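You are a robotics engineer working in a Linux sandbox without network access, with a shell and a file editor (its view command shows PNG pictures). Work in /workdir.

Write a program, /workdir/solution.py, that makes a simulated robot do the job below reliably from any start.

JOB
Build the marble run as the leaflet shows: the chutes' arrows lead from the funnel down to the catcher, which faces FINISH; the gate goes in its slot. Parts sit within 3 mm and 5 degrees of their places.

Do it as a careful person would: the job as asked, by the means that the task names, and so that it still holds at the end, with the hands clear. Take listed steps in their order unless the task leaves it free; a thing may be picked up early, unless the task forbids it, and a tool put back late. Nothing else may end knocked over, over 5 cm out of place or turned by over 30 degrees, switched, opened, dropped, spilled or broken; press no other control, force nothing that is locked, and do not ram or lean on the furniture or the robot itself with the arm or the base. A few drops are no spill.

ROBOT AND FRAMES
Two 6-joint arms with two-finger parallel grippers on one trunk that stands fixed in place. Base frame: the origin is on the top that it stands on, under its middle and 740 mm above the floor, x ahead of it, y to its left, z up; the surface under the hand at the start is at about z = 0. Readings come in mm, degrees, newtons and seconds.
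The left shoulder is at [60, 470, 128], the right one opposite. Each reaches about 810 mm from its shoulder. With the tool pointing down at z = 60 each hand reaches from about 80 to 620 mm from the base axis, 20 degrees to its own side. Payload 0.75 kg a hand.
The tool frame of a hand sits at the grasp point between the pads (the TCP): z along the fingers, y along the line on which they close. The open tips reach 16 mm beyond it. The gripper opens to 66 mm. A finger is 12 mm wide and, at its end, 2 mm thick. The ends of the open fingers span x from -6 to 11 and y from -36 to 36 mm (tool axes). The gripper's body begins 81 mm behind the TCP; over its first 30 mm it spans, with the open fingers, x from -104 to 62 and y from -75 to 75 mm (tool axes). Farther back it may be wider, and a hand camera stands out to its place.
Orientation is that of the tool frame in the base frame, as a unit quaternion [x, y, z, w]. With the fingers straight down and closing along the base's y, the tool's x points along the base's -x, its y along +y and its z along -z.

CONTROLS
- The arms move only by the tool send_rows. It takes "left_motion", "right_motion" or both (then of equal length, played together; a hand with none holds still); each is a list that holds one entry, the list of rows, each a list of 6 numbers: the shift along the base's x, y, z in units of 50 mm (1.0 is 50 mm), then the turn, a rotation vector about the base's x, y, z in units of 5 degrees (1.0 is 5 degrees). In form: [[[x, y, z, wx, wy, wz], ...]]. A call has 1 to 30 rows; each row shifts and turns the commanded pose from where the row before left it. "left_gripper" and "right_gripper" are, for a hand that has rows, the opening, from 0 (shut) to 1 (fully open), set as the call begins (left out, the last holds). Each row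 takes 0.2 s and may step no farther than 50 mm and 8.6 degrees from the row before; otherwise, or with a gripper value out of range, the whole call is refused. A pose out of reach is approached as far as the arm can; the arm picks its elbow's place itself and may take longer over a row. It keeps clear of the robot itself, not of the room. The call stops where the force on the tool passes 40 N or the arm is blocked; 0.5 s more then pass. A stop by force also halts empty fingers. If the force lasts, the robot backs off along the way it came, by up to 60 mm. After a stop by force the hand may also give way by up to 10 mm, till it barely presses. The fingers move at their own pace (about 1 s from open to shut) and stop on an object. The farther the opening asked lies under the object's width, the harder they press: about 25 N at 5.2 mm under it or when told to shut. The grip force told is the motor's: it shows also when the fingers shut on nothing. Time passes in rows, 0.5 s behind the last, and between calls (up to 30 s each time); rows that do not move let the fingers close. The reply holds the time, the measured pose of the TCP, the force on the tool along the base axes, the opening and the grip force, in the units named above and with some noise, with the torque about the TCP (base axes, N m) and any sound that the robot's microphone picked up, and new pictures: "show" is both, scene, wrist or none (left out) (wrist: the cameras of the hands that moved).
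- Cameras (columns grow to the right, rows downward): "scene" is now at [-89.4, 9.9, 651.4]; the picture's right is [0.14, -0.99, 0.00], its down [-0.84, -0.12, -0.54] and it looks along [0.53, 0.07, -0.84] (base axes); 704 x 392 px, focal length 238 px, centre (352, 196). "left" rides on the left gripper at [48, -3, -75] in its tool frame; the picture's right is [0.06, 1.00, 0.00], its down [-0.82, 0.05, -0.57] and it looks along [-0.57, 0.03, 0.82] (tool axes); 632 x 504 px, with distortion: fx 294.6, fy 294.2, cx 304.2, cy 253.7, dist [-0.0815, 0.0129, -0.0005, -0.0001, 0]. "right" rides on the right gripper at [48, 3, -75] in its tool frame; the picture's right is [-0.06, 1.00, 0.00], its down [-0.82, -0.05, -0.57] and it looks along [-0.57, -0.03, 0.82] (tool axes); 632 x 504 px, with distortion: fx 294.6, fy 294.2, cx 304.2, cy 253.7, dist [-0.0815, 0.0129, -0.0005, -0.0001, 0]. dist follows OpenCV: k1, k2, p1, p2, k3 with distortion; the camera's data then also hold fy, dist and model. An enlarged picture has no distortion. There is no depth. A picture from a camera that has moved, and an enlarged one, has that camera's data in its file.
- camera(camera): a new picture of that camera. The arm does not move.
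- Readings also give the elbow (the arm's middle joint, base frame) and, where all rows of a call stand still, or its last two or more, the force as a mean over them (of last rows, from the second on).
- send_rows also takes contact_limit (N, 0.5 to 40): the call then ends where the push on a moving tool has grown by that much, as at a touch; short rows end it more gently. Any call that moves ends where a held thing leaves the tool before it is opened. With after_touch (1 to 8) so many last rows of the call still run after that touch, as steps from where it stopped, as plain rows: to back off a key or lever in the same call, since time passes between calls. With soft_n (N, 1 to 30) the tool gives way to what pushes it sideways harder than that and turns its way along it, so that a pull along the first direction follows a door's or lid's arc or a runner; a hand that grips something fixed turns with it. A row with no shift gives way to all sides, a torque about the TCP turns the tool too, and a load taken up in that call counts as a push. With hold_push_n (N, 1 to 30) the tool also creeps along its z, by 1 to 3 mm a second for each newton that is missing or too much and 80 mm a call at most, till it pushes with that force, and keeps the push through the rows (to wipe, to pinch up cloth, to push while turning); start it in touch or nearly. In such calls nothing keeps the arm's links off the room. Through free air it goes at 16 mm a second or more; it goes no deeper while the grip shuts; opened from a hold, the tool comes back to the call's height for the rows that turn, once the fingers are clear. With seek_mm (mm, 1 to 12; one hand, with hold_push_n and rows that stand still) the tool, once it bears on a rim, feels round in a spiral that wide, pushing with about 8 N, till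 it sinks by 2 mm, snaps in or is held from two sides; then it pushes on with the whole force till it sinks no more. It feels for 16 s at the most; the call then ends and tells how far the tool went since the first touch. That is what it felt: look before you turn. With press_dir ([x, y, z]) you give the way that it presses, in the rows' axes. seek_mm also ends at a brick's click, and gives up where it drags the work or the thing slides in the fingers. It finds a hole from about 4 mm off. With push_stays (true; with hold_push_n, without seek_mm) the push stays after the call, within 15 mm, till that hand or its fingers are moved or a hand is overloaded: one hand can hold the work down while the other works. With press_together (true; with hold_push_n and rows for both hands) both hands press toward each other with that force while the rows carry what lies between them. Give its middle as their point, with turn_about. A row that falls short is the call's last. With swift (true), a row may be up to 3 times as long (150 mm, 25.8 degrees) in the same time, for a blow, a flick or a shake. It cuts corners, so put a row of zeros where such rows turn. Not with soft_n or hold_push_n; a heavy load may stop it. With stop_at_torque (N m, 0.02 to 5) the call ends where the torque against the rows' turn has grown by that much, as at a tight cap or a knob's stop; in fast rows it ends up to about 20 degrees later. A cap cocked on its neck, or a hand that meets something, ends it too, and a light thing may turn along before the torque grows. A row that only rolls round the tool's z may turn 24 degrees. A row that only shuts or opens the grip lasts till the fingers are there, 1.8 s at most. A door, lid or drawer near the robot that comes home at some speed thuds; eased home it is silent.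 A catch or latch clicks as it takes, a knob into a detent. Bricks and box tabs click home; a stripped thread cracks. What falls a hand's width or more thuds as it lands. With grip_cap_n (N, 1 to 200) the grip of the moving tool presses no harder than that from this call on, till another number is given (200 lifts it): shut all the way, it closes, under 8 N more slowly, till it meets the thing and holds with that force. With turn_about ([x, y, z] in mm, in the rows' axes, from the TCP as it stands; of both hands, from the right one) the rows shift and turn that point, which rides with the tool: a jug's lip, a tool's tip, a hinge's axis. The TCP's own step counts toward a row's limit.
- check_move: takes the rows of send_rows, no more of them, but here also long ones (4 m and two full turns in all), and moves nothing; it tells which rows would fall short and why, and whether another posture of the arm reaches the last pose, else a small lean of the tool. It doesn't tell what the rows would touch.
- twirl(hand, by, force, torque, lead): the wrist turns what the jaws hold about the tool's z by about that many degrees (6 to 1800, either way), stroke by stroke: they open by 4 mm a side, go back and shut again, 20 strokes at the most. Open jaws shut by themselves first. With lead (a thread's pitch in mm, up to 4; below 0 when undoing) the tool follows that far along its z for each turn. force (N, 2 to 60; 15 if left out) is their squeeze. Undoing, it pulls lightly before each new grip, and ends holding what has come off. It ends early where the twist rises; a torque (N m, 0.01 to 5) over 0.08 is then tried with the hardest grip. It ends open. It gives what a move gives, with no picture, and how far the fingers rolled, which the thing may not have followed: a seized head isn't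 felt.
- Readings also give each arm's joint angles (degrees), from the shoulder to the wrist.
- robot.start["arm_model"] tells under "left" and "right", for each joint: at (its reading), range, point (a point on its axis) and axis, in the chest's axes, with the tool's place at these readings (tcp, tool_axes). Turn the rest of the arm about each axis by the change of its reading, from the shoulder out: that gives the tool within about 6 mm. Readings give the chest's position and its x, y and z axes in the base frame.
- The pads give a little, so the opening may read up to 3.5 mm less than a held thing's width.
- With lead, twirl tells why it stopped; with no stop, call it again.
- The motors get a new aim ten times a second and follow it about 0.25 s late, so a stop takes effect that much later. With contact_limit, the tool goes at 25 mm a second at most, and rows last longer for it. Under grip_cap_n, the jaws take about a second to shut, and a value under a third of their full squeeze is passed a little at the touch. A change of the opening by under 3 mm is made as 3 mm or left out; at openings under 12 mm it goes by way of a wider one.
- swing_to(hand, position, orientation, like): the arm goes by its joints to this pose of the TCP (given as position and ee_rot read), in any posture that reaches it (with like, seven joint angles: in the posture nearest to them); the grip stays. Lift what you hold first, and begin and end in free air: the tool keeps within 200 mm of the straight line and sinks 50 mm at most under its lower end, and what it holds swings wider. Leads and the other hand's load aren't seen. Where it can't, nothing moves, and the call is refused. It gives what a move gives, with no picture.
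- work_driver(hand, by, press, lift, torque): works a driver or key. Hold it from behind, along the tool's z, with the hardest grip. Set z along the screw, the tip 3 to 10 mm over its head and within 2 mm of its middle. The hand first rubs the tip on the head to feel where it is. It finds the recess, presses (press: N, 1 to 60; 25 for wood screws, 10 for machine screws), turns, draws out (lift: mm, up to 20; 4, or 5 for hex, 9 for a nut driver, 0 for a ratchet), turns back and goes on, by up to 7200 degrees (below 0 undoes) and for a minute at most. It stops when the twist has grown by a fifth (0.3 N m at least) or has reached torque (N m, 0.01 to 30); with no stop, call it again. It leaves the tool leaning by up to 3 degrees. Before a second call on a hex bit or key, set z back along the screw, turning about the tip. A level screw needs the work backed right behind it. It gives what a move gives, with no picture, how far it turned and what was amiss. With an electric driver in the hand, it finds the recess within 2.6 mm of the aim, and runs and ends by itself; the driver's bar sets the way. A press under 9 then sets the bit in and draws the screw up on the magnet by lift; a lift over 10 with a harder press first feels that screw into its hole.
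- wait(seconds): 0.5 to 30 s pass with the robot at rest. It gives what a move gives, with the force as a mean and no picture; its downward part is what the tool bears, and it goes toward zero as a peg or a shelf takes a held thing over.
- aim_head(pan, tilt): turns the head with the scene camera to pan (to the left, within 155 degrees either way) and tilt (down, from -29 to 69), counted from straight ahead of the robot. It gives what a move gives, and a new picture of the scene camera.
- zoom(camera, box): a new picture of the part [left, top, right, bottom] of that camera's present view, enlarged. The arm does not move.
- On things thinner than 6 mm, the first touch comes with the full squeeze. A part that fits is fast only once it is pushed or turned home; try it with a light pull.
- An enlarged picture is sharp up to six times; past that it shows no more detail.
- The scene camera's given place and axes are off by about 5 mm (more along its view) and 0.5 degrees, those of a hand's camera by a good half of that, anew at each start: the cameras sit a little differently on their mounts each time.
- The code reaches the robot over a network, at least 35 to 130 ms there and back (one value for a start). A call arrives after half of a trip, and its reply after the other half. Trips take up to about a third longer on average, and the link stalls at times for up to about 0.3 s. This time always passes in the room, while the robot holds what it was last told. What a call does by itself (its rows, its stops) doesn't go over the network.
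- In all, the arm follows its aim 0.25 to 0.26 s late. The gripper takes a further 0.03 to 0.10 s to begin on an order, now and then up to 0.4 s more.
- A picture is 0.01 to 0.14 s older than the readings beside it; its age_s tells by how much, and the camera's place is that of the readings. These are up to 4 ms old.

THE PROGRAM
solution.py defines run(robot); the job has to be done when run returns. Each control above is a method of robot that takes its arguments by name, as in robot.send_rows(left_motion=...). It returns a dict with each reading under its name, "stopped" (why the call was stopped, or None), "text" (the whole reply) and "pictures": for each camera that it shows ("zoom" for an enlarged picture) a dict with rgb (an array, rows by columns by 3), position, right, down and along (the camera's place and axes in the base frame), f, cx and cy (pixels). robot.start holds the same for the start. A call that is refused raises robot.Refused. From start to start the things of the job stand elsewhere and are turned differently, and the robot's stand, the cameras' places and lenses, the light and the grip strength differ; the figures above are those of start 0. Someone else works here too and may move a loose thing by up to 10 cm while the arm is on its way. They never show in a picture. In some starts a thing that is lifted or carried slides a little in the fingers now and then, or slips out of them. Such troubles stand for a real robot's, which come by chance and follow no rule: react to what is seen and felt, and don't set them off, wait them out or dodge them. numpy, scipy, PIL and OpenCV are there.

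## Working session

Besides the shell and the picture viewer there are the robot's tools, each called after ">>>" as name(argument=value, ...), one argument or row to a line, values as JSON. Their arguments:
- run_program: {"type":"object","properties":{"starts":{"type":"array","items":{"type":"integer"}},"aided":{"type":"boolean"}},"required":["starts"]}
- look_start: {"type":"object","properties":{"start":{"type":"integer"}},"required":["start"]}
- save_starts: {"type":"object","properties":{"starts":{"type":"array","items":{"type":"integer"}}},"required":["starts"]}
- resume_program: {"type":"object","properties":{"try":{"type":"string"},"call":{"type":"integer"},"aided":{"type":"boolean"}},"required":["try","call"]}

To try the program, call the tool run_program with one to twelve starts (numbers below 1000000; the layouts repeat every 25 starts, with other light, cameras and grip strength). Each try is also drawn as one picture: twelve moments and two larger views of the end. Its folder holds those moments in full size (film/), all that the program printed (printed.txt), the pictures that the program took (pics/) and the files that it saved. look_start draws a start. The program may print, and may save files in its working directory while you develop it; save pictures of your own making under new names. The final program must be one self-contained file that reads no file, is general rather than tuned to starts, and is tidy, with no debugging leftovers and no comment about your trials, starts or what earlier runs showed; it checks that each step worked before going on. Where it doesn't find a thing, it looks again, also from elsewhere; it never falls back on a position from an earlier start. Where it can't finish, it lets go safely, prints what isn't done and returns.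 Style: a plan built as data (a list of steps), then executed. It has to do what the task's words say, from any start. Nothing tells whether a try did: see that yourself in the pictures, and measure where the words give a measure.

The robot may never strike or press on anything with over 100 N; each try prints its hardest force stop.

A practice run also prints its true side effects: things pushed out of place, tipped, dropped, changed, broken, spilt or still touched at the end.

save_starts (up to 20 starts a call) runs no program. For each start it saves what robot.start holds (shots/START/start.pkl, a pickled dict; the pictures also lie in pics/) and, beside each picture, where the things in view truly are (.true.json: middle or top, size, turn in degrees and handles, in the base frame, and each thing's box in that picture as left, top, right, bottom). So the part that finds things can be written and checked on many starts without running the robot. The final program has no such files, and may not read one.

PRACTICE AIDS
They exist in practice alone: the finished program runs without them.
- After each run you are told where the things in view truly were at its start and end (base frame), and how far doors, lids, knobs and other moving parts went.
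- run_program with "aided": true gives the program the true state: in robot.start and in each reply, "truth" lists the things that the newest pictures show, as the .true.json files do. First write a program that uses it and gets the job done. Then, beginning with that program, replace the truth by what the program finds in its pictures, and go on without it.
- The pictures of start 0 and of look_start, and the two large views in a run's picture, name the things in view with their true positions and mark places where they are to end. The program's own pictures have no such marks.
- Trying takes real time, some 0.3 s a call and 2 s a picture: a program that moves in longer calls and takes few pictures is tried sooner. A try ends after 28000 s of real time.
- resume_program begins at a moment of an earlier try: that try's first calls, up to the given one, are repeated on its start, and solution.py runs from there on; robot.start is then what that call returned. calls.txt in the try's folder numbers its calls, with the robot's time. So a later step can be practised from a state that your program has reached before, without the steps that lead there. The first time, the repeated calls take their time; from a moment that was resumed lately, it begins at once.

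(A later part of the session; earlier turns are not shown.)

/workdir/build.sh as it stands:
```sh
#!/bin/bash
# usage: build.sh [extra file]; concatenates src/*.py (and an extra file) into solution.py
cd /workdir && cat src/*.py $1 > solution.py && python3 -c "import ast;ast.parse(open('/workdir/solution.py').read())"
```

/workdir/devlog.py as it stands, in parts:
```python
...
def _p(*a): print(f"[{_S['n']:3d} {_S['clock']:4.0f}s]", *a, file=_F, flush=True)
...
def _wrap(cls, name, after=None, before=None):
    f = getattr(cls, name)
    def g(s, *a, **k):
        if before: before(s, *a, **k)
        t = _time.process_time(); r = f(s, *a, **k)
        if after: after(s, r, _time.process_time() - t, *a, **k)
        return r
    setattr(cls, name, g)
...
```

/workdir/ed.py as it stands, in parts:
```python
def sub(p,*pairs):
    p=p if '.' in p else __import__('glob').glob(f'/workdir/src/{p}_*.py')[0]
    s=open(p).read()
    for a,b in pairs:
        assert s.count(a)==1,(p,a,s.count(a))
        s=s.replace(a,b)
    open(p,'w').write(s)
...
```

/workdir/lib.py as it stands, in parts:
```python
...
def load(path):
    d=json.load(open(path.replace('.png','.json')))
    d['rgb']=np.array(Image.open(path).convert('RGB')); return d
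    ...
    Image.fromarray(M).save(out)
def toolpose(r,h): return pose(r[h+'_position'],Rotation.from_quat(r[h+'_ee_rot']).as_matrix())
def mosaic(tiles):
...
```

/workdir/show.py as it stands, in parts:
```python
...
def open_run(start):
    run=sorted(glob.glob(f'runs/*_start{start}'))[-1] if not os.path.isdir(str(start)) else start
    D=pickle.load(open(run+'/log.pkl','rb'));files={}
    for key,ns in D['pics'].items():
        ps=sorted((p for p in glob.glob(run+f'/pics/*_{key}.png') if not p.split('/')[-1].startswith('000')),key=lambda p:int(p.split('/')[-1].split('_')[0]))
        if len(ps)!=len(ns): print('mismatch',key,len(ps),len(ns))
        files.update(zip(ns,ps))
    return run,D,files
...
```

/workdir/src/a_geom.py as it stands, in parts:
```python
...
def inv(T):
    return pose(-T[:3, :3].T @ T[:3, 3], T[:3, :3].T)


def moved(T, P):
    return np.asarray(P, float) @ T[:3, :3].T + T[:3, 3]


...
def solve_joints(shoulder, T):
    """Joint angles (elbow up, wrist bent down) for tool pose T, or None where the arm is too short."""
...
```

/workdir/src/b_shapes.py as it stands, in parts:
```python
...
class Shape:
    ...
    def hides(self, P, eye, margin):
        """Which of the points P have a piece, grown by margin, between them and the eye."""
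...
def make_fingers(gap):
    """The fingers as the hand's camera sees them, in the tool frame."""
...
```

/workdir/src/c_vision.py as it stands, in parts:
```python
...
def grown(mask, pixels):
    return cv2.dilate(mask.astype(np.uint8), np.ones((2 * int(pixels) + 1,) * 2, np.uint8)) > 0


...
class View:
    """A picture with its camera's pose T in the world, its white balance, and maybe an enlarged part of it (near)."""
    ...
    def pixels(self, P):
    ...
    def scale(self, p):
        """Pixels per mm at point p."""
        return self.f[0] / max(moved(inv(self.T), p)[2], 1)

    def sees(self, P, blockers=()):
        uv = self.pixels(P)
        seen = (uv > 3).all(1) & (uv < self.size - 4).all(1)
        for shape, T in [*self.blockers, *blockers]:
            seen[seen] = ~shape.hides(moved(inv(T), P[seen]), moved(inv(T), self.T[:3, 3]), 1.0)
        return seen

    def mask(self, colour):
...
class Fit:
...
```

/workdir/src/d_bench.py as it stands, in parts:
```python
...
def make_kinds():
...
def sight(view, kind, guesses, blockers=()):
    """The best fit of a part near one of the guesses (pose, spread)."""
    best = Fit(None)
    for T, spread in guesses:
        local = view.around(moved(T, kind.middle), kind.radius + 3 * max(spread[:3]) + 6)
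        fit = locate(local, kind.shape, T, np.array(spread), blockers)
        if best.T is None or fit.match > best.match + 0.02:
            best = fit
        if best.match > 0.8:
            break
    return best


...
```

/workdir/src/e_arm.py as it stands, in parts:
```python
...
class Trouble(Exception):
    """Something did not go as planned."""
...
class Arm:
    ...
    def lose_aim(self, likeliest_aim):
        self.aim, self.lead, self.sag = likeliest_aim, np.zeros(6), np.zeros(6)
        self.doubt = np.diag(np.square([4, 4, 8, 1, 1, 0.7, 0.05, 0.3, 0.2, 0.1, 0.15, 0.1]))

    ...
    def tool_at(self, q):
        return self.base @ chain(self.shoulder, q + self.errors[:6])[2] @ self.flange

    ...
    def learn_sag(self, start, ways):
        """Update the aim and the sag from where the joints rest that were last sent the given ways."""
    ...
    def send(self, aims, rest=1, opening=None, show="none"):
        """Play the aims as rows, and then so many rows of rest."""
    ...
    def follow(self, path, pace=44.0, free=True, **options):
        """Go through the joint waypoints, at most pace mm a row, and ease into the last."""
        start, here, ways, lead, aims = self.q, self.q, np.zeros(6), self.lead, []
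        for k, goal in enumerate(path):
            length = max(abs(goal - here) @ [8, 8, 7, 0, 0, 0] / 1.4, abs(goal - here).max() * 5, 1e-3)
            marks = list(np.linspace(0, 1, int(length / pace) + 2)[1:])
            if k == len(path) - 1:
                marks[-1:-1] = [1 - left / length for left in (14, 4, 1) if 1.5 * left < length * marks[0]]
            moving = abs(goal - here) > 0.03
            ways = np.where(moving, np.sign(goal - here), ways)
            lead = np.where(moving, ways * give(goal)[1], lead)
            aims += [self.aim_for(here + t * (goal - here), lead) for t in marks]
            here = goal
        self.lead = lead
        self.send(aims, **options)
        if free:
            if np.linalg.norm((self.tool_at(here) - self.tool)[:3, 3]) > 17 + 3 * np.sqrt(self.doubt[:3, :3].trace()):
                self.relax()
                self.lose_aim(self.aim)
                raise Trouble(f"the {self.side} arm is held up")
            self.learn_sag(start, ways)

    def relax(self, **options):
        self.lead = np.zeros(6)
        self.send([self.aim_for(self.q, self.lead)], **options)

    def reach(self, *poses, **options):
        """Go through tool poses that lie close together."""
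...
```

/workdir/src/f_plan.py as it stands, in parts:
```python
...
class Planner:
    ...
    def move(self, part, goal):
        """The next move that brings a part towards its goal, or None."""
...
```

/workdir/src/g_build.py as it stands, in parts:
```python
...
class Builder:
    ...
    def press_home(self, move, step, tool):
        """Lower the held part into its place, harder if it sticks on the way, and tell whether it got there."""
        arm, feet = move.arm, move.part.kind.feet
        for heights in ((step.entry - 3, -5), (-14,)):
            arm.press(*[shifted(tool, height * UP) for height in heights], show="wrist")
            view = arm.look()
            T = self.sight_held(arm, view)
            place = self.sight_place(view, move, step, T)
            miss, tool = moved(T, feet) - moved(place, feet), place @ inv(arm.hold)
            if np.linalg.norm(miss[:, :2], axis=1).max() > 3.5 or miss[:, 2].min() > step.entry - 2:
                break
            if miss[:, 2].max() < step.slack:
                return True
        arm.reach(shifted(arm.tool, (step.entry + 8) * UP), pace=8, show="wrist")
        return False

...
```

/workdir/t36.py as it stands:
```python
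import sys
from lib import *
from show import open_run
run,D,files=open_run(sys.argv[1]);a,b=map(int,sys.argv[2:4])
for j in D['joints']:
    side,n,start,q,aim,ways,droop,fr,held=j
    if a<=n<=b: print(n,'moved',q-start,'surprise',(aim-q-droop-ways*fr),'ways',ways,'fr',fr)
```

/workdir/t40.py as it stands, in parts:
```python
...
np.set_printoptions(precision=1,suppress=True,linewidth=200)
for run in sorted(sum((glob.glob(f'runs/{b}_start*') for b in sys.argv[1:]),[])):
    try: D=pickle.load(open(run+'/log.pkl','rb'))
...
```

```bash
cd /workdir && cat src/f_plan.py src/a_geom.py
```

```text
# ---------------------------------------------------------------- choosing grips and paths

HOVER = 48.0


@dataclass(frozen=True)
class Skew:
    """How far a hand that is short of room stands aside of a grip, and turned; closing, the fingers square the part."""
    aside: float = 0.0
    turn: float = 0.0

    def tool(self, T, grip):
        square = T @ grip.T
        return stepped(square, np.r_[self.aside * square[:3, 1], 0, 0, self.turn])

    def opening(self, grip):
        return min(grip.opening + 2 * abs(self.aside) + 0.3 * abs(self.turn), 66)


SQUARE = Skew()
SKEWS = [Skew(aside, turn) for aside in (0, 10, -10) for turn in (0, 10, -10, 20, -20)]


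@dataclass
class Stance:
    """How a hand stands at a part: the part's pose as the grip counts it, and the joint angles there and above."""
    T: np.ndarray
    q: np.ndarray
    hover: np.ndarray
    cost: float
    skew: Skew = SQUARE


@dataclass
class Move:
    """One pick and place; it is final where it ends in the marble run rather than on the top."""
    part: Part
    arm: Arm
    grip: Grip
    take: Stance
    put: Stance
    final: bool
    cost: float


def short_of(value, wanted, unit):
    return (max(wanted - value, 0) / unit) ** 2


def awkwardness(q):
    return (short_of(q[2], 50, 20) + short_of(q[2], 35, 5) + short_of(q[4], 35, 12) + short_of(-q[4], -110, 8)
            + (q[3] / 70) ** 2 + short_of(-abs(q[5]), -135, 20) + (q[5] / 250) ** 2)


class Planner:
    def __init__(self, bench, arms):
        self.bench, self.arms, self.failures = bench, arms, []

    def crowding(self, arm, q, opening, obstacles):
        fingers, body = arm.balls(q, opening)
        floor = np.where(self.bench.over_board(fingers[:, :3]), PLATE, 0)
        near = fingers[fingers[:, 2] - floor > 8]
        tips = obstacles.clearance(near if floor.any() and len(near) < len(fingers) else fingers, 12)
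        bulk = min(obstacles.clearance(body, 25), 2 * (body[:, 2] - body[:, 3]).min())
        leeway = arm.leeway(q, opening)
        if (fingers[:, 2] - floor).min() < 0.5 or tips < 1 or bulk < 3 or leeway < -10:
            return np.inf
        clutter = self.bench.clutter.clearance(np.vstack([fingers, body]), 8)
        return short_of(tips, 12, 4) + short_of(bulk, 25, 8) + short_of(clutter, 8, 5) + short_of(leeway, 10, 4)

    def stance(self, arm, kind, T, grip, obstacles, limit=np.inf, skews=(SQUARE,)):
        """The best way for an arm to take that grip on a part at pose T, if there is one that costs under limit."""
        reachable = []
        for twin, skew in itertools.product(kind.twins, skews):
            tool = skew.tool(T @ twin, grip)
            q = arm.joints_for(tool, 3) if tool[2, 2] < -0.3 and abs(tool[2, 1]) < 0.3 else None
            hover = None if q is None else arm.joints_for(shifted(tool, HOVER * UP), 1)
            if hover is not None and abs(hover - q).max() < 35:
                failed = sum(who is arm and np.linalg.norm(difference(tool, where)) < 25 for who, where in self.failures)
                cost = (awkwardness(q) + awkwardness(hover)) / 2 + 40 * tool[2, 1] ** 2 + 4 * failed
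                if skew != SQUARE:
                    fingers = placed(inv(T @ twin) @ tool, hand_balls(round(skew.opening(grip)))[0])
                    cost += 3 + (skew.turn / 10) ** 2 if kind.shape.clearance(fingers) > 3 else np.inf
                reachable.append(Stance(T @ twin, q, hover, cost, skew))
        best = None
        for stance in sorted(reachable, key=lambda s: s.cost):
            if stance.cost < limit:
                stance.cost += self.crowding(arm, stance.q, stance.skew.opening(grip), obstacles)
                if stance.cost < limit:
                    best, limit = stance, stance.cost
        return best

    def stances(self, kind, T, obstacles, skews=(SQUARE,)):
        found = {(arm, grip): self.stance(arm, kind, T, grip, obstacles, skews=skews)
                 for arm in self.arms for grip in kind.grips}
        return {key: stance for key, stance in found.items() if stance}

    def takes(self, part, obstacles):
        """The ways to pick a part up; skewed ones too, where the square ones are all poor."""
        found = self.stances(part.kind, part.T, obstacles)
        if all(stance.cost > 10 for stance in found.values()):
            found = self.stances(part.kind, part.T, obstacles, SKEWS)
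        return found

    def cheapest(self, kind, T, obstacles, partners, limit):
        """Of the arms and grips that serve at the other end, the one best at pose T too: (cost, arm, grip, stance)."""
        best = None
        for (arm, grip), other in sorted(partners.items(), key=lambda item: item[1].cost + item[0][1].oddness):
            sunk = other.cost + grip.oddness
            stance = self.stance(arm, kind, T, grip, obstacles, limit - sunk) if sunk < limit else None
            if stance:
                limit = sunk + stance.cost
                best = limit, arm, grip, stance
        return best

    def free_places(self, kind, rest, obstacles, count):
        """Poses in which a part can be set down on a clear patch of the top, with what their tightness costs."""
        rng, bench, yaws = np.random.default_rng(len(self.failures)), self.bench, np.arange(0, 360, 15)
        T0 = kind.lying(rest, 0, np.zeros(3))
        for _ in range(20 * count):
            place = rng.uniform(40, 560), np.clip(rng.normal(0, 170), -340, 340), 0
            T = pose(place, rot("z", rng.choice(yaws))) @ T0
            balls = placed(T, kind.balls)
            gap = min(obstacles.clearance(balls, 35), bench.clutter.clearance(balls, 35))
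            if gap > 12 and not bench.over_board(balls[:, :3], 12).any() and bench.on_top(balls[:, :3]).all():
                yield T, short_of(gap, 35, 15)
                count -= 1
                if not count:
                    return

    def by_way_of_the_top(self, part, takes, puts, obstacles, limit):
        """The first of two moves, which sets the part down for the other hand or for another grip."""
        kind, best = part.kind, None
        for T, cost in self.free_places(kind, kind.rests[0], obstacles, 260):
            second = self.cheapest(kind, T, obstacles, puts, limit - cost)
            first = second and self.cheapest(kind, T, obstacles, takes, limit - cost - second[0])
            if first:
                limit, (_, arm, grip, stance) = cost + first[0] + second[0], first
                best = Move(part, arm, grip, takes[arm, grip], stance, False, limit + 7)
        return best

    def aside(self, part, takes=None):
        """A move that leaves a part nearer to its usual way up, or else just elsewhere."""
        kind, obstacles = part.kind, self.bench.obstacles(without=part)
        takes = takes or self.takes(part, obstacles)
        for rest in kind.rests:
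            options = [(found[0] + cost, *found[1:]) for T, cost in self.free_places(kind, rest, obstacles, 60)
                       if (found := self.cheapest(kind, T, obstacles, takes, np.inf))]
            if options:
                cost, arm, grip, stance = min(options, key=lambda option: option[0])
                return Move(part, arm, grip, takes[arm, grip], stance, False, cost + 30)
        return None

    def move(self, part, goal):
        """The next move that brings a part towards its goal, or None."""
        obstacles = self.bench.obstacles(without=part)
        takes, puts = self.takes(part, obstacles), self.stances(part.kind, goal, obstacles)
        puts = {(arm, grip): stance for (arm, grip), stance in puts.items() if grip.firm}
        if not takes or not puts:
            return None
        moves = [Move(part, arm, grip, take, puts[arm, grip], True, take.cost + puts[arm, grip].cost + grip.oddness)
                 for (arm, grip), take in takes.items() if (arm, grip) in puts]
        best = min(moves, key=lambda move: move.cost, default=None)
        limit = best.cost - 7 if best else np.inf
        if limit > min(s.cost for s in takes.values()) + min(s.cost for s in puts.values()):
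            best = self.by_way_of_the_top(part, takes, puts, obstacles, limit) or best
        return best or self.aside(part, takes)

    def gap_at(self, arm, q, obstacles):
        """The room around an arm, allowing for what it holds to slide down, and for a loose part to be anywhere."""
        balls = np.vstack(arm.balls(q, arm.gap))
        load = placed(arm.tool_at(q) @ arm.hold, arm.held.kind.balls) if arm.held else balls[:0]
        floor = min((balls[:, 2] - balls[:, 3]).min(), load[:, 2].min(initial=np.inf)) - 25
        return min(obstacles.clearance(np.vstack([balls, load, load - [0, 0, 18, 0]]), 30), floor,
                   arm.leeway(q, arm.gap) + 10)

    def raised(self, arm, q):
        """Joint angles higher and higher above q, drawn in where the arm is too short, and the tucked posture."""
        T, steps = arm.tool_at(q), [[]]
        inward = (arm.shoulder - T[:3, 3]) * [1, 1, 0] / np.linalg.norm((arm.shoulder - T[:3, 3])[:2])
        for rise in (30, 70, 120, 180):
            for pull in (0, 0.3, 0.7, 1.2, -0.3, -0.7):
                up = arm.joints_for(shifted(T, rise * (UP + pull * inward)), 1)
                if up is not None and abs(up - q).max() < 60:
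                    steps.append([up])
                    break
        return steps + [steps[-1] + [np.r_[q[0], arm.park[1:5], q[5]]]]

    def path(self, arm, goal):
        """Joint waypoints to the goal that keep clear of everything, no higher than need be."""
        obstacles = self.bench.obstacles(without=arm.held)
        ends = [self.gap_at(arm, q, obstacles) for q in (arm.q, goal)]
        pairs = itertools.product(enumerate(self.raised(arm, arm.q)), enumerate(self.raised(arm, goal)))
        best, widest = None, -np.inf
        for (_, leaving), (_, coming) in sorted(pairs, key=lambda pair: pair[0][0] + pair[1][0]):
            path, least = [arm.q, *leaving, *coming[::-1], goal], np.inf
            for a, b in zip(path, path[1:]):
                for q in np.linspace(a, b, int(abs(b - a) @ [8, 8, 7, 3, 3, 1.5] / 22) + 2)[1:]:
                    if least > widest:
                        wanted = min(24, *[gap - 2 + 0.25 * np.linalg.norm((arm.tool_at(q) - arm.tool_at(end))[:2, 3])
                                           for gap, end in zip(ends, (arm.q, goal))])
                        least = min(least, self.gap_at(arm, q, obstacles) - wanted)
            if least >= 0:
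                return path[1:]
            if least > widest:
                best, widest = path[1:], least
        if widest < -16:
            raise Trouble("no clear path")
        return best

    def viewpoints(self, arm, target, count):
        """Up to count postures from which the hand's camera sees the target from a short way off."""
        rng, obstacles, found = np.random.default_rng(0), self.bench.obstacles(), []
        for _ in range(16 * count if np.linalg.norm(target - arm.shoulder) < 750 else 0):
            R = (rot("z", heading(target - arm.shoulder)) @ rot("x", rng.uniform(-22, 22))
                 @ pointing(target, 0, rng.uniform(-10, 40))[:3, :3] @ rot("z", rng.uniform(-140, 140)))
            eye = target - R @ [-0.4, 0, 0.92] * rng.uniform(200, 280)
            q = arm.joints_for(pose(eye - R @ arm.lens[:3, 3], R), 8)
            if (q is not None and q[2] > 40 and arm.tool_at(q)[2, 3] > 130 and len(found) < count
                    and not obstacles.hides(target[None], eye, 0)[0] and self.gap_at(arm, q, obstacles) >= 30):
                found.append(q)
        return sorted(found, key=awkwardness)

    def varied_viewpoints(self, arm, target, count):
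        """Viewpoints that are as unlike each other as may be."""
        found = self.viewpoints(arm, target, 150)
        chosen = found[:1]
        while len(chosen) < min(count, len(found)):
            chosen.append(max(found, key=lambda q: min(np.linalg.norm((q - c) * [2, 1, 1, 1, 1, 0.5]) for c in chosen)))
        return chosen[:1] + sorted(chosen[1:], key=lambda q: q[5])
import copy
import itertools
from contextlib import suppress
from dataclasses import dataclass
from functools import cache

import cv2
import numpy as np
from scipy.optimize import least_squares
from scipy.spatial import ConvexHull
from scipy.spatial.transform import Rotation

# ---------------------------------------------------------------- poses (4 x 4 matrices, mm and degrees)

UP = np.array([0.0, 0.0, 1.0])


def rot(axis, deg):
    c, s = np.cos(np.radians(deg)), np.sin(np.radians(deg))
    i, j = {"x": (1, 2), "y": (2, 0), "z": (0, 1)}[axis]
    R = np.eye(3)
    R[i, i], R[i, j], R[j, i], R[j, j] = c, -s, s, c
    return R


def pose(p=(0, 0, 0), R=np.eye(3)):
    T = np.eye(4)
    T[:3, :3], T[:3, 3] = R, p
    return T


def inv(T):
    return pose(-T[:3, :3].T @ T[:3, 3], T[:3, :3].T)


def moved(T, P):
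    return np.asarray(P, float) @ T[:3, :3].T + T[:3, 3]


def placed(T, balls):
    return np.c_[moved(T, balls[:, :3]), balls[:, 3]]


def twist(v):
    return pose(v[:3], Rotation.from_rotvec(np.radians(v[3:])).as_matrix())


def untwist(T):
    return np.r_[T[:3, 3], np.degrees(Rotation.from_matrix(T[:3, :3]).as_rotvec())]


def shifted(T, d):
    return pose(T[:3, 3] + d, T[:3, :3])


def difference(A, B):
    """Shift and turn, in the outer frame, that take pose B to pose A."""
    return untwist(pose(A[:3, 3] - B[:3, 3], A[:3, :3] @ B[:3, :3].T))


def stepped(T, d):
    return pose(T[:3, 3] + d[:3], twist(d)[:3, :3] @ T[:3, :3])


def heading(v):
    return np.degrees(np.arctan2(v[1], v[0]))


def angle(a, b):
    return np.degrees(np.arccos(np.clip(a @ b / np.linalg.norm(a) / np.linalg.norm(b), -1, 1)))


def pointing(p, yaw, lean=0.0):
    """Tool pose with the fingers down, swung by lean towards yaw; the camera is on the side away from yaw."""
    return pose(p, rot("z", yaw) @ rot("y", 180 - lean))


# ---------------------------------------------------------------- arm kinematics

UPPER_ARM, FOREARM, HAND, KINK = 305.94, 300.0, 200.0, 11.31
JOINT_LOW = np.array([-170.0, -100, 6, -170, 12, -171])
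JOINT_HIGH = np.array([170.0, 66, 174, 170, 122, 171])


def chain(shoulder, q):
    """Elbow, wrist and tool pose at joint angles q."""
    waist = rot("z", q[0])
    elbow = shoulder + waist @ rot("y", q[1] + KINK)[:, 2] * UPPER_ARM
    fore = waist @ rot("y", q[1] + q[2])
    wrist = elbow + fore[:, 2] * FOREARM
    R = fore @ rot("z", q[3]) @ rot("y", q[4]) @ rot("z", q[5])
    return elbow, wrist, pose(wrist + R[:, 2] * HAND, R)


def solve_joints(shoulder, T):
    """Joint angles (elbow up, wrist bent down) for tool pose T, or None where the arm is too short."""
    w = T[:3, 3] - T[:3, 2] * HAND - shoulder
    d = np.linalg.norm(w)
    if not 40 < d < UPPER_ARM + FOREARM - 0.5:
        return None
    at_shoulder = np.degrees(np.arccos((UPPER_ARM**2 + d * d - FOREARM**2) / (2 * UPPER_ARM * d)))
    at_elbow = np.degrees(np.arccos((UPPER_ARM**2 + FOREARM**2 - d * d) / (2 * UPPER_ARM * FOREARM)))
    q = [heading(w), angle(w, UP) - at_shoulder - KINK, 180 - at_elbow + KINK]
    M = (rot("z", q[0]) @ rot("y", q[1] + q[2])).T @ T[:3, :3]
    return np.array(q + [heading(M[:, 2]), angle(M[:, 2], UP), heading((-M[2, 0], M[2, 1]))])
```

```bash
cd /workdir && R=runs/024_start142 && awk '/^\[19[0-9]|^\[20[0-9]|^\[21[0-9]|^\[22[0-9]|^\[23[0-9]/' $R/log.txt | cut -c1-200 | grep -v 'fit None' | head -40; python3 t36.py 142 195 198; RAW=1 C=3 python3 show.py 142 195 196 2>&1 | tail -3; ls $R/pics | awk -F_ '$1>=140 && $1<175' | grep png | head -30
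```

```text
[191  542s]    pressed [1.2 2.4 4.2] F [ 2.1 -1.3 17.5]
[194  547s] MOVE gate(172,-166,8 t90) -> CA4 left cost 2.0 (0.3,1.4) lean 35,55 plan 0s
[198  561s]   TROUBLE the left arm is held up
[219  578s]       fit sight green chute 0.92 n 489 scene
[219  578s] survey 7s board [331.  -17.    0.1] leaflet [528.1 -31.9  -0.7] wall 737 done 10 missing {} | funnel(203,240,16) gate(172,-166,7 t90)
[219  578s] MOVE gate(172,-166,7 t90) -> CA4 left cost 6.0 (4.3,1.4) lean 35,55 plan 0s
[222  597s]       fit yellow 0.93 132 [ 0.3  0.1  2.  -0.1  0.2  0. ]
[222  597s]       fit sight gate 0.93 n 132 
[224  599s]       fit yellow 0.93 110 [-1.1  0.3 -1.7 -0.1  0.1  0.1]
[224  599s]       fit sight gate 0.93 n 110 
[226  602s]    taken gap 19.9 hold [-1.4  0.   0.6  0.   0.2  0. ]
[229  611s]       fit yellow 0.76 109 [ 0.7  0.1  0.9  0.3 -0.3 -0. ]
[229  611s]       fit yellow 0.77 109 [ 0.8  0.1  1.2  0.4 -0.1  0.1]
[229  611s]       fit yellow 0.67 111 [-0.2 -0.1  6.5  0.6 -1.7 -0.1]
[229  611s]       fit yellow 0.48 114 [-2.2 -0.6  5.7 -1.5 -0.4  0.9]
[229  611s]       fit sight gate 0.76 n 109 
[231  614s]       fit yellow 0.78 109 [0.1 0.1 0.4 0.1 0.1 0.1]
[231  614s]       fit yellow 0.76 109 [0.1 0.1 0.2 0.  0.1 0.1]
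[231  614s]       fit yellow 0.53 104 [-4.4 -0.5  5.7 -0.4  5.7  0.3]
[231  614s]       fit yellow 0.53 130 [-4.8 -1.6  8.6 -3.9  5.2  2. ]
[231  614s]       fit sight gate 0.78 n 109 
[233  616s]       fit yellow 0.79 109 [ 0.  -0.   0.1  0.1  0.1  0. ]
[233  616s]       fit yellow 0.79 109 [ 0.  -0.1  0.2 -0.   0.1 -0.1]
[233  616s]       fit yellow 0.59 103 [-4.4  0.3  5.5  1.   5.5 -0.6]
[233  616s]       fit yellow 0.37 100 [-8.5  1.7  5.7  2.5  8.3 -1.4]
[233  616s]       fit sight gate 0.79 n 109 
[235  619s]       fit yellow 0.78 109 [-0.1  0.  -0.2  0.1 -0.1  0. ]
[235  619s]       fit yellow 0.77 109 [-0.1  0.1 -0.2  0.1 -0.1 -0. ]
[235  619s]       fit yellow 0.64 110 [-0.8 -0.1  5.8  0.6 -1.3 -0.1]
[235  619s]       fit yellow 0.56 104 [-5.   0.1  8.  -0.6  4.8  0.4]
[235  619s]       fit sight gate 0.78 n 109 
[237  621s]       fit yellow 0.73 109 [-0.1  0.1 -0.2  0.1 -0.2  0. ]
[237  621s]       fit yellow 0.75 109 [ 0.1  0.1  0.3 -0.1  0.1  0.2]
[237  621s]       fit yellow 0.56 103 [-4.5  0.1  5.4  0.6  5.5 -0.1]
[237  621s]       fit yellow 0.68 111 [-1.1 -0.1  9.1  0.  -1.7  0.1]
[237  621s]       fit sight gate 0.73 n 109 
[237  621s]    lined up [-0.1  0.1 16.4  0.1 -0.4 -0. ] hold [-0.8  0.  -0.3 -0.  -0.1 -0.1] place-belief [ 1.1 -0.7 -0.4]
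[238  625s]    pressed [-0.1 -1.   4.7] F [-0.4 -0.9  8.3]
195 moved [ -60.43  -29.91  -24.91  -18.75   48.11 -100.28] surprise [-0.22 -0.41  0.19 -0.17 -0.02 -0.6 ] ways [-1. -1. -1. -1.  1. -1.] fr [0.12 0.62 0.4  0.1  0.18 0.18]
    p=files[n];j=json.load(open(p.replace('.png','.json')));im=np.array(Image.open(p).convert('RGB'))
      ~~~~~^^^
KeyError: 195
140_right.png
141_right.png
144_right.png
146_right.png
148_left.png
150_left.png
153_left.png
154_left.png
155_left.png
158_left.png
160_left.png
161_left.png
162_left.png
165_left.png
167_left.png
168_left.png
170_left.png
172_left.png
```

```bash
cd /workdir && R=runs/024_start142 && ls $R $R/film; python3 - <<'EOF'
import sys
sys.argv=['x']
from show import open_run
import json,numpy as np
run,D,files=open_run(142)
print([(n,files[n].split('/')[-1]) for n in files if 190<=n<=226 and 'zoom' not in files[n]])
np.set_printoptions(precision=1,suppress=True,linewidth=200)
for j in D['joints']:
    side,n,start,q,aim,ways,droop,fr,held=j
    if 190<=n<=224: print(side,n,start,q,aim)
EOF
```

```text
runs/024_start142:
calls.txt
film
film.png
log.pkl
log.txt
pics
printed.txt
solution.py

runs/024_start142/film:
00_0s.png
01_49s.png
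02_75s.png
03_118s.png
04_152s.png
05_193s.png
06_242s.png
07_302s.png
08_378s.png
09_495s.png
10_610s.png
11_681s.png
[(203, '242_scene.png'), (197, '236_left.png'), (221, '260_left.png'), (223, '262_left.png')]
right 190 [ 61.   -1.1 125.5  18.7  52.1 100.8] [ 60.5   3.9 127.3  20.3  46.7  98.2] [ 60.5   4.  127.5  20.5  46.5  98.1]
right 194 [ 60.7   5.7 128.1  21.5  43.6  97.1] [ 60.6   0.3 124.7  18.9  51.9 100.9] [ 60.7  -1.5 124.5  18.9  51.8 101.1]
right 195 [ 60.6   0.3 124.7  18.9  51.9 100.9] [  0.2 -29.6  99.8   0.2 100.    0.6] [ -0.1 -31.1  99.5  -0.  100.   -0.2]
left 199 [-87.   44.6  56.2  29.9  57.1 -49.8] [-87.   43.4  53.   28.3  61.  -47.4] [-87.   40.9  51.5  28.4  61.5 -47. ]
left 201 [-87.   43.4  53.   28.3  61.  -47.4] [ 59.4 -29.6  99.    0.5 100.8  -0.4] [ 59.9 -30.7  99.8   0.1  99.8   0.2]
right 202 [  0.2 -29.6  99.8   0.2 100.    0.6] [-59.9 -30.2 100.5   0.1 100.1  -0.1] [-60.2 -31.3 100.4  -0.1 100.   -0.3]
left 221 [ 59.4 -29.6  99.    0.5 100.8  -0.4] [-87.1  46.   57.3  31.1  55.6 -51.2] [-87.   45.9  56.6  30.5  55.7 -50.8]
left 223 [-87.1  46.   57.3  31.1  55.6 -51.2] [-87.2  49.3  60.3  33.2  50.3 -55.1] [-87.   48.9  60.2  32.8  50.1 -54.8]
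```

```bash
cd /workdir && cat state.py | head -40; cat > t41.py <<'EOF'
from lib import *
from show import open_run
import json
np.set_printoptions(precision=1,suppress=True,linewidth=200)
run,D,files=open_run(142)
for st in D['states']:
    if st['n'] in (194,219):
        a=st['arms'][0]
        print(st['n'],'q',a['q'],'sag',a['sag'],'lead',a['lead'],'doubt',np.sqrt(np.diag(a['doubt'])),'aimq',solve_joints(a['shoulder'],a['aim']))
        print([ (k,T[:3,3]) for k,T,s in st['parts'] if not s])
for n in (197,221,223):
    j=json.load(open(files[n].replace('.png','.json')));print(n,j['position'],j['along'])
for j in D['joints']:
    side,n,start,q,aim,ways,droop,fr,held=j
    if side=='left' and 120<n<=224: print(side,n,q,'surprise',aim-q-droop-ways*fr,ways,held)
EOF
python3 t41.py; RAW=1 C=3 python3 show.py 142 197 221
```

```text
from lib import *
from show import open_run
class R:
    def __init__(s,n): s.start=pickle.load(open(f'shots/{n}/start.pkl','rb'))
def restore(start,k=-1,scene=None):
    run,D,files=open_run(start);S=D['states'][k];B=Builder(R(int(run.split('start')[1])%25));b=B.bench
    sc=[s for s in D['scenes'] if s[0]<=S['n']][-1] if scene is None else D['scenes'][scene]
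    _,_,b.board,b.leaflet,b.top,b.wall,parts=sc;b.base=S['base']
    b.parts=[Part(b.kinds[n],T,s) for n,T,s in (S['parts'] if scene is None else parts)]
    for st in PLAN:
        for p in b.parts:
            if p.seated and p.kind.name==st.kind and np.linalg.norm((b.board@st.goal()-p.T)[:3,3])<2: B.done[st]=p
    for a,d in zip(B.arms,S['arms']): a.__dict__.update(d);a.q=a.park.astype(float)
    return B
194 q [ -0.1 -30.1  99.9   0.2  99.9   0.2] sag [ 0.1 -0.2  0.3 -0.1 -0.2  0.2] lead [ 0.2 -0.6  0.4 -0.3  0.2  0.1] doubt [0.2 0.2 0.2 0.  0.  0.  0.1 0.1 0.1 0.1 0.1 0.1] aimq [  0.2 -30.9 100.1  -0.1  99.9   0.4]
[('funnel', array([203.1, 240.3,  -0. ])), ('gate', array([ 183.6, -177.5,    8.3]))]
219 q [ 59.4 -29.6  99.    0.5 100.8  -0.4] sag [ 0.  -0.   0.1 -0.2 -0.  -0.1] lead [-0.  -0.5  0.5 -0.1 -0.2  0.1] doubt [0.6 0.5 0.7 0.1 0.1 0.1 0.1 0.1 0.2 0.1 0.1 0.1] aimq [ 59.5 -30.2  99.    0.3 100.5  -0.4]
[('funnel', array([202.5, 240.1,  -0.3])), ('gate', array([ 183.9, -177.8,    7.3]))]
197 [117.9, -95.6, 116.1] [0.6846, -0.6477, -0.3343]
221 [117.8, -95.3, 95.9] [0.6866, -0.6435, -0.3383]
223 [115.2, -94.7, 49.3] [0.6812, -0.646, -0.3446]
left 122 [-64.  -16.  139.7   1.3  69.   -1.1] surprise [ 0.2  0.4 -0.1 -0.  -0.1  0.1] [-1. -1. -1.  0.  1. -1.] True
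left 123 [-56.9  36.3  49.2  -4.5 104.5 -39.4] surprise [-0.1  0.2 -0.3 -0.1  0.4  0. ] [ 1.  1. -1. -1.  1. -1.] True
left 124 [-56.9  35.9  56.8  -4.5  97.7 -38.4] surprise [-0.1  0.2 -0.4  0.   0.1 -0.2] [-1.  1.  1.  1. -1.  1.] True
left 125 [-56.9  36.2  56.6  -4.6  97.8 -38.6] surprise [-0.1 -0.  -0.1  0.1 -0.  -0.1] [-1.  1. -1.  0.  1. -1.] True
left 129 [-57.1  36.8  49.6  -4.6 103.9 -38.9] surprise [-0.  -0.3  0.2 -0.   0.1 -0.3] [-1.  1. -1. -1.  1. -1.] False
left 130 [-25.6  15.1 101.6  -7.9  59.8  63. ] surprise [-0.2  0.   0.2  0.1 -0.1 -0.2] [ 1.  1.  1. -1. -1.  1.] False
left 131 [-25.6  19.8 104.9  -8.4  52.2  63.5] surprise [-0.3 -0.   0.2  0.  -0.1  0.1] [ 1.  1.  1. -1. -1.  1.] False
left 133 [-25.8  15.7 102.3  -7.5  58.6  62.4] surprise [ 0.1 -0.1 -0.   0.1  0.1 -0.3] [-1. -1. -1.  1.  1. -1.] True
left 134 [-61.9  37.3  41.8  -2.3  94.2  30.9] surprise [ 0.   0.3  0.2 -0.2  0.2  0.4] [-1.  1. -1.  1. -1.  1.] True
left 135 [-61.5  35.5  52.4  -2.8  86.   32.3] surprise [-0.1  0.  -0.1  0.1  0.   0.2] [ 1. -1.  1. -1. -1.  1.] True
left 136 [-61.6  36.1  51.6  -2.7  86.8  32.5] surprise [-0.1  0.1 -0.3  0.   0.   0. ] [-1.  1. -1.  1.  1.  1.] True
left 140 [-61.7  35.8  46.6  -2.6  91.1  32.1] surprise [ 0.1  0.1 -0.3 -0.2  0.2  0.2] [-1.  1. -1.  1.  1. -1.] False
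left 142 [  0.1 -29.7  99.6   0.2 100.2   0.3] surprise [-0.1 -0.3  0.4 -0.2 -0.2 -0.3] [ 1. -1.  1.  1.  1. -1.] False
left 169 [-85.7  40.2  62.4   0.5  60.5   8. ] surprise [-0.2  0.3 -0.7 -0.1  0.4  0.1] [ 1.  1.  1. -1. -1.  1.] False
left 170 [-86.1  44.3  64.    1.1  55.7   7.8] surprise [-0.1 -0.3  0.8  0.1 -0.6  0. ] [ 1.  1.  1. -1. -1.  1.] False
left 171 [-86.1  43.2  66.4   0.8  53.7   8. ] surprise [ 0.  -0.2  0.4 -0.  -0.4 -0.1] [ 1. -1.  1. -1. -1.  1.] False
left 173 [-86.1  40.3  63.8   0.4  59.    8.1] surprise [ 0.  -0.1 -0.1  0.2 -0.  -0.1] [-1. -1. -1.  1.  1. -1.] True
left 174 [-60.6  29.4  51.5  12.4  84.6 -26.6] surprise [ 0.4 -0.1  0.2 -0.4 -0.2  0.2] [ 1.  1.  1. -1. -1. -1.] True
left 175 [-59.9  28.2  60.5  11.8  76.6 -27.2] surprise [-0.1  0.3 -0.3  0.2  0.3 -0.2] [ 1. -1.  1.  1. -1. -1.] True
left 176 [-60.1  28.6  60.1  12.   76.9 -27.4] surprise [-0.1 -0.1  0.1  0.3 -0.1 -0.2] [-1.  1. -1.  1.  1. -1.] True
left 180 [-60.2  28.7  54.2  12.   81.6 -26.4] surprise [-0.   0.2 -0.2  0.1  0.3 -0.1] [-1.  1. -1. -1.  1.  1.] False
left 181 [ -0.1 -30.1  99.9   0.2  99.9   0.2] surprise [ 0.1  0.1  0.1 -0.2  0.1 -0.2] [ 1. -1.  1. -1.  1.  1.] False
left 199 [-87.   43.4  53.   28.3  61.  -47.4] surprise [ 0.   0.1 -0.6  0.2  0.4  0.2] [ 0. -1. -1. -1.  1.  1.] False
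left 201 [ 59.4 -29.6  99.    0.5 100.8  -0.4] surprise [ 0.6 -0.4  1.  -0.5 -0.8  0.4] [-1. -1.  1.  1. -1.  1.] False
left 221 [-87.1  46.   57.3  31.1  55.6 -51.2] surprise [-0.1  0.1 -0.5 -0.6  0.4  0.6] [ 1.  1.  1.  1. -1. -1.] False
left 223 [-87.2  49.3  60.3  33.2  50.3 -55.1] surprise [ 0.1 -0.2  0.2 -0.2 -0.1  0.4] [ 1.  1.  1.  1. -1. -1.] False
```

View /workdir/pics/m1.png

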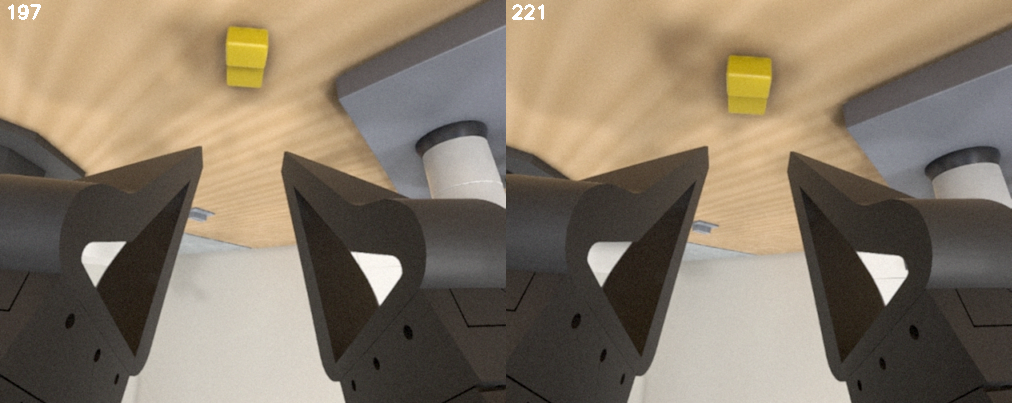

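```bash
cd /workdir && cat lib.py && cat > t42.py <<'EOF'
import sys,glob,json
from lib import *
from show import open_run
from PIL import Image
np.set_printoptions(precision=2,suppress=True,linewidth=200)
K=make_kinds()
def load(files,s):
    p=files[s['hand'][0]];j=json.load(open(p.replace('.png','.json')));j['rgb']=np.array(Image.open(p).convert('RGB'))
    v=View(j,s['gain']);v.T=s['cam'];v.blockers=[(make_fingers(s['hand'][2]),s['hand'][3])];return v
xs=np.arange(-41,-13,1.5);marks=np.c_[xs,0*xs,26.75-0.053*xs-12.2]
def white(v,kind,T):
    P=marks[~kind.shape.hides(marks,moved(inv(T),v.T[:3,3]),-0.25)];P=moved(T,P);P=P[v.sees(P)]
    if not len(P): return 0,0
    u,w=np.rint(v.pixels(P)).astype(int).T
    return len(P),int(grown(v.mask('white'),1.5*v.scale(P[0]))[w,u].sum())
for b in sys.argv[1:]:
  for run in sorted(glob.glob(f'runs/{b}_start*')):
    try: run,D,files=open_run(run)
    except Exception: continue
    S=D['sights'];out=[]
    for a,c in zip(S,S[1:]):
        if 'chute' in a['kind'] and a['hand'][0]==c['hand'][0] and a['kind']==c['kind']:
            v=load(files,a);k=K[a['kind']]
            out.append(f"{a['kind'][0]}{a['hand'][0]}:{(a['match']-c['match'])*100:.0f} %d/%d,%d/%d"%(*white(v,k,a['T'])[::-1],*white(v,k,c['T'])[::-1]))
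    print(run[5:],' | '.join(out))
EOF
python3 t42.py 024
```

```text
import json,pickle,glob
from PIL import Image
for f in ('a_geom','b_shapes','c_vision','d_bench','e_arm','f_plan','g_build'): exec(open(f'/workdir/src/{f}.py').read())
np.set_printoptions(precision=2,suppress=True,linewidth=200)
def load(path):
    d=json.load(open(path.replace('.png','.json')))
    d['rgb']=np.array(Image.open(path).convert('RGB')); return d
def draw(v,items,k=1,box=None,blockers=(),gamma=1):
    im=cv2.resize((255*(v.rgb/255.)**gamma).astype(np.uint8),None,fx=k,fy=k,interpolation=cv2.INTER_CUBIC).copy()
    for sh,T in items:
        P,D=outline(v,sh,T,blockers)
        if len(P)<1: continue
        uv,n,_=linearised(v,T,P,D);off,m=v.nearest_edges(uv,n,2)
        for p,g in zip(uv,(abs(off)<1.1)&(m>2)): cv2.circle(im,tuple(int(x) for x in np.round((p+.5)*k-.5)),1,(0,255,255) if g else (255,0,255),-1)
    if box is not None: im=im[max(0,int(box[1]*k)):int(box[3]*k),max(0,int(box[0]*k)):int(box[2]*k)]
    return im
def crop(v,sh,T,size=400,**kw):
    uv=v.pixels(moved(T,sh.corners()));c=(uv.min(0)+uv.max(0))/2;h=(uv.max(0)-uv.min(0)).max()/2*1.1+4;k=size/2/h
    im=draw(v,[(sh,T)],k,**kw);return cv2.getRectSubPix(im,(size,size),tuple(c*k))
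def sheet(ims,cols,out='pics/m1.png'):
    h=max(i.shape[0] for i in ims);w=max(i.shape[1] for i in ims);M=np.zeros((h*((len(ims)+cols-1)//cols),w*cols,3),np.uint8)
    for k,i in enumerate(ims): M[k//cols*h:k//cols*h+i.shape[0],k%cols*w:k%cols*w+i.shape[1]]=i
    Image.fromarray(M).save(out)
def toolpose(r,h): return pose(r[h+'_position'],Rotation.from_quat(r[h+'_ee_rot']).as_matrix())
def mosaic(tiles):
    v=View(tiles[0]);v.rgb=np.vstack([np.hstack([t['rgb'] for t in tiles[4*j:4*j+4]]) for j in range(4)]);v.balance();return v
024_start131 b98:11 19/19,0/19 | b99:19 19/19,0/19 | r124:11 19/19,0/19 | r125:26 19/19,0/19 | p145:12 19/19,0/19 | p146:22 19/19,0/19 | g166:11 17/19,0/19 | g167:23 18/19,0/19 | g178:11 19/19,0/19 | g179:23 19/19,0/19 | g180:20 19/19,0/19
024_start135 b82:10 19/19,0/19 | b83:24 19/19,0/19 | r107:16 19/19,0/19 | r108:27 19/19,0/19 | r109:27 19/19,0/19 | p133:11 19/19,0/19 | p134:30 19/19,0/19 | g155:14 19/19,0/19 | g156:20 10/19,0/19 | g157:20 12/19,0/19 | g158:21 11/19,0/19 | g169:8 19/19,0/19 | g170:18 6/19,0/19
024_start136 b82:8 19/19,0/19 | b83:21 19/19,0/19 | r108:10 19/19,0/19 | r109:18 19/19,0/19 | p132:12 19/19,0/19 | p133:24 19/19,0/19 | g156:2 19/19,0/19 | g157:19 19/19,0/19
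024_start137 b78:12 19/19,0/19 | b79:23 19/19,0/19 | r102:14 19/19,0/19 | r103:26 19/19,0/19 | r104:26 19/19,0/19 | p124:17 18/18,0/19 | p125:24 13/13,0/19 | g147:9 19/19,0/19 | g148:26 19/19,0/19 | g149:28 19/19,0/19
024_start140 b84:9 19/19,0/19 | b85:24 19/19,0/19 | r106:12 19/19,0/19 | r107:19 10/19,0/19 | p131:15 19/19,0/19 | p132:24 18/18,0/19 | g156:12 19/19,0/19 | g157:22 19/19,0/19 | g168:8 19/19,0/19 | g169:14 19/19,0/18
024_start141 b75:13 19/19,0/19 | b76:22 19/19,0/18 | b77:23 19/19,0/18 | r98:10 19/19,14/19 | r99:26 19/19,0/19 | p126:13 18/18,0/19 | p127:18 11/11,0/19 | g149:15 19/19,0/19 | g150:27 19/19,0/19
024_start142 b83:11 19/19,0/19 | b84:21 19/19,0/19 | r106:11 19/19,0/19 | r107:19 17/19,0/19 | p130:9 19/19,0/19 | p131:23 19/19,0/19 | g155:13 19/19,0/19 | g156:22 19/19,0/19 | g157:24 19/19,0/19 | g169:8 19/19,0/18 | g170:17 19/19,0/15 | g171:17 19/19,0/14
024_start163 b76:13 19/19,0/19 | b77:24 19/19,0/19 | r97:13 0/19,2/19 | r98:26 12/19,0/19 | p120:11 19/19,0/19 | p121:26 19/19,0/19 | g152:12 19/19,0/19 | g153:25 19/19,0/19
```

```bash
cd /workdir && cat ed.py | head -30 && python3 - <<'EOF'
from ed import *
sub('d',('''    """The best fit of a part near one of the guesses (pose, spread)."""
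    best = Fit(None)
''','''    """The best fit of a part near one of the guesses (pose, spread); a later one may not win by showing less."""
    best = Fit(None)
'''),('''        if best.T is None or fit.match > best.match + 0.02:
''','''        if best.T is None or fit.match * min((fit.count + 1) / (best.count + 1), 1) > best.match + 0.04:
'''))
sub('g',('''        """Lower the held part into its place, harder if it sticks on the way, and tell whether it got there."""
        arm, feet = move.arm, move.part.kind.feet
        for heights in ((step.entry - 3, -5), (-14,)):
''','''        """Lower the held part into its place, harder if it sticks on the way, and tell whether it may be let go."""
        arm, feet = move.arm, move.part.kind.feet
        for heights, slack in (((step.entry - 3, -5), step.slack), ((-14,), 0.4 * step.entry)):
'''),('''            if miss[:, 2].max() < step.slack:
                return True''','''            if miss[:, 2].max() < slack:
                return True'''))
sub('e',('''        if free:
            if np.linalg.norm((self.tool_at(here) - self.tool)[:3, 3]) > 17 + 3 * np.sqrt(self.doubt[:3, :3].trace()):
                self.relax()
                self.lose_aim(self.aim)
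                raise Trouble(f"the {self.side} arm is held up")
            self.learn_sag(start, ways)
''','''        if free:
            if self.falls_short(here):
                self.send([], **options)
            if self.falls_short(here):
                self.relax()
                self.lose_aim(self.aim)
                raise Trouble(f"the {self.side} arm is held up")
            self.learn_sag(start, ways)

    def falls_short(self, goal):
        return np.linalg.norm((self.tool_at(goal) - self.tool)[:3, 3]) > 17 + 3 * np.sqrt(self.doubt[:3, :3].trace())
'''))
EOF
cat >> devlog.py <<'EOF'
_wrap(Arm, 'falls_short', lambda a, r, t, goal: r and _p('  SHORT', goal - a.q, (a.tool_at(goal) - a.tool)[:3, 3], 'F', a.force, _S['last']['text'][:0]))
EOF
./build.sh devlog.py
```

```text
def sub(p,*pairs):
    p=p if '.' in p else __import__('glob').glob(f'/workdir/src/{p}_*.py')[0]
    s=open(p).read()
    for a,b in pairs:
        assert s.count(a)==1,(p,a,s.count(a))
        s=s.replace(a,b)
    open(p,'w').write(s)
def between(p,a,b,new):
    p=p if '.' in p else __import__('glob').glob(f'/workdir/src/{p}_*.py')[0]
    s=open(p).read();i=s.index(a);j=s.index(b,i) if b else len(s)
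    open(p,'w').write(s[:i]+new+s[j:])
```

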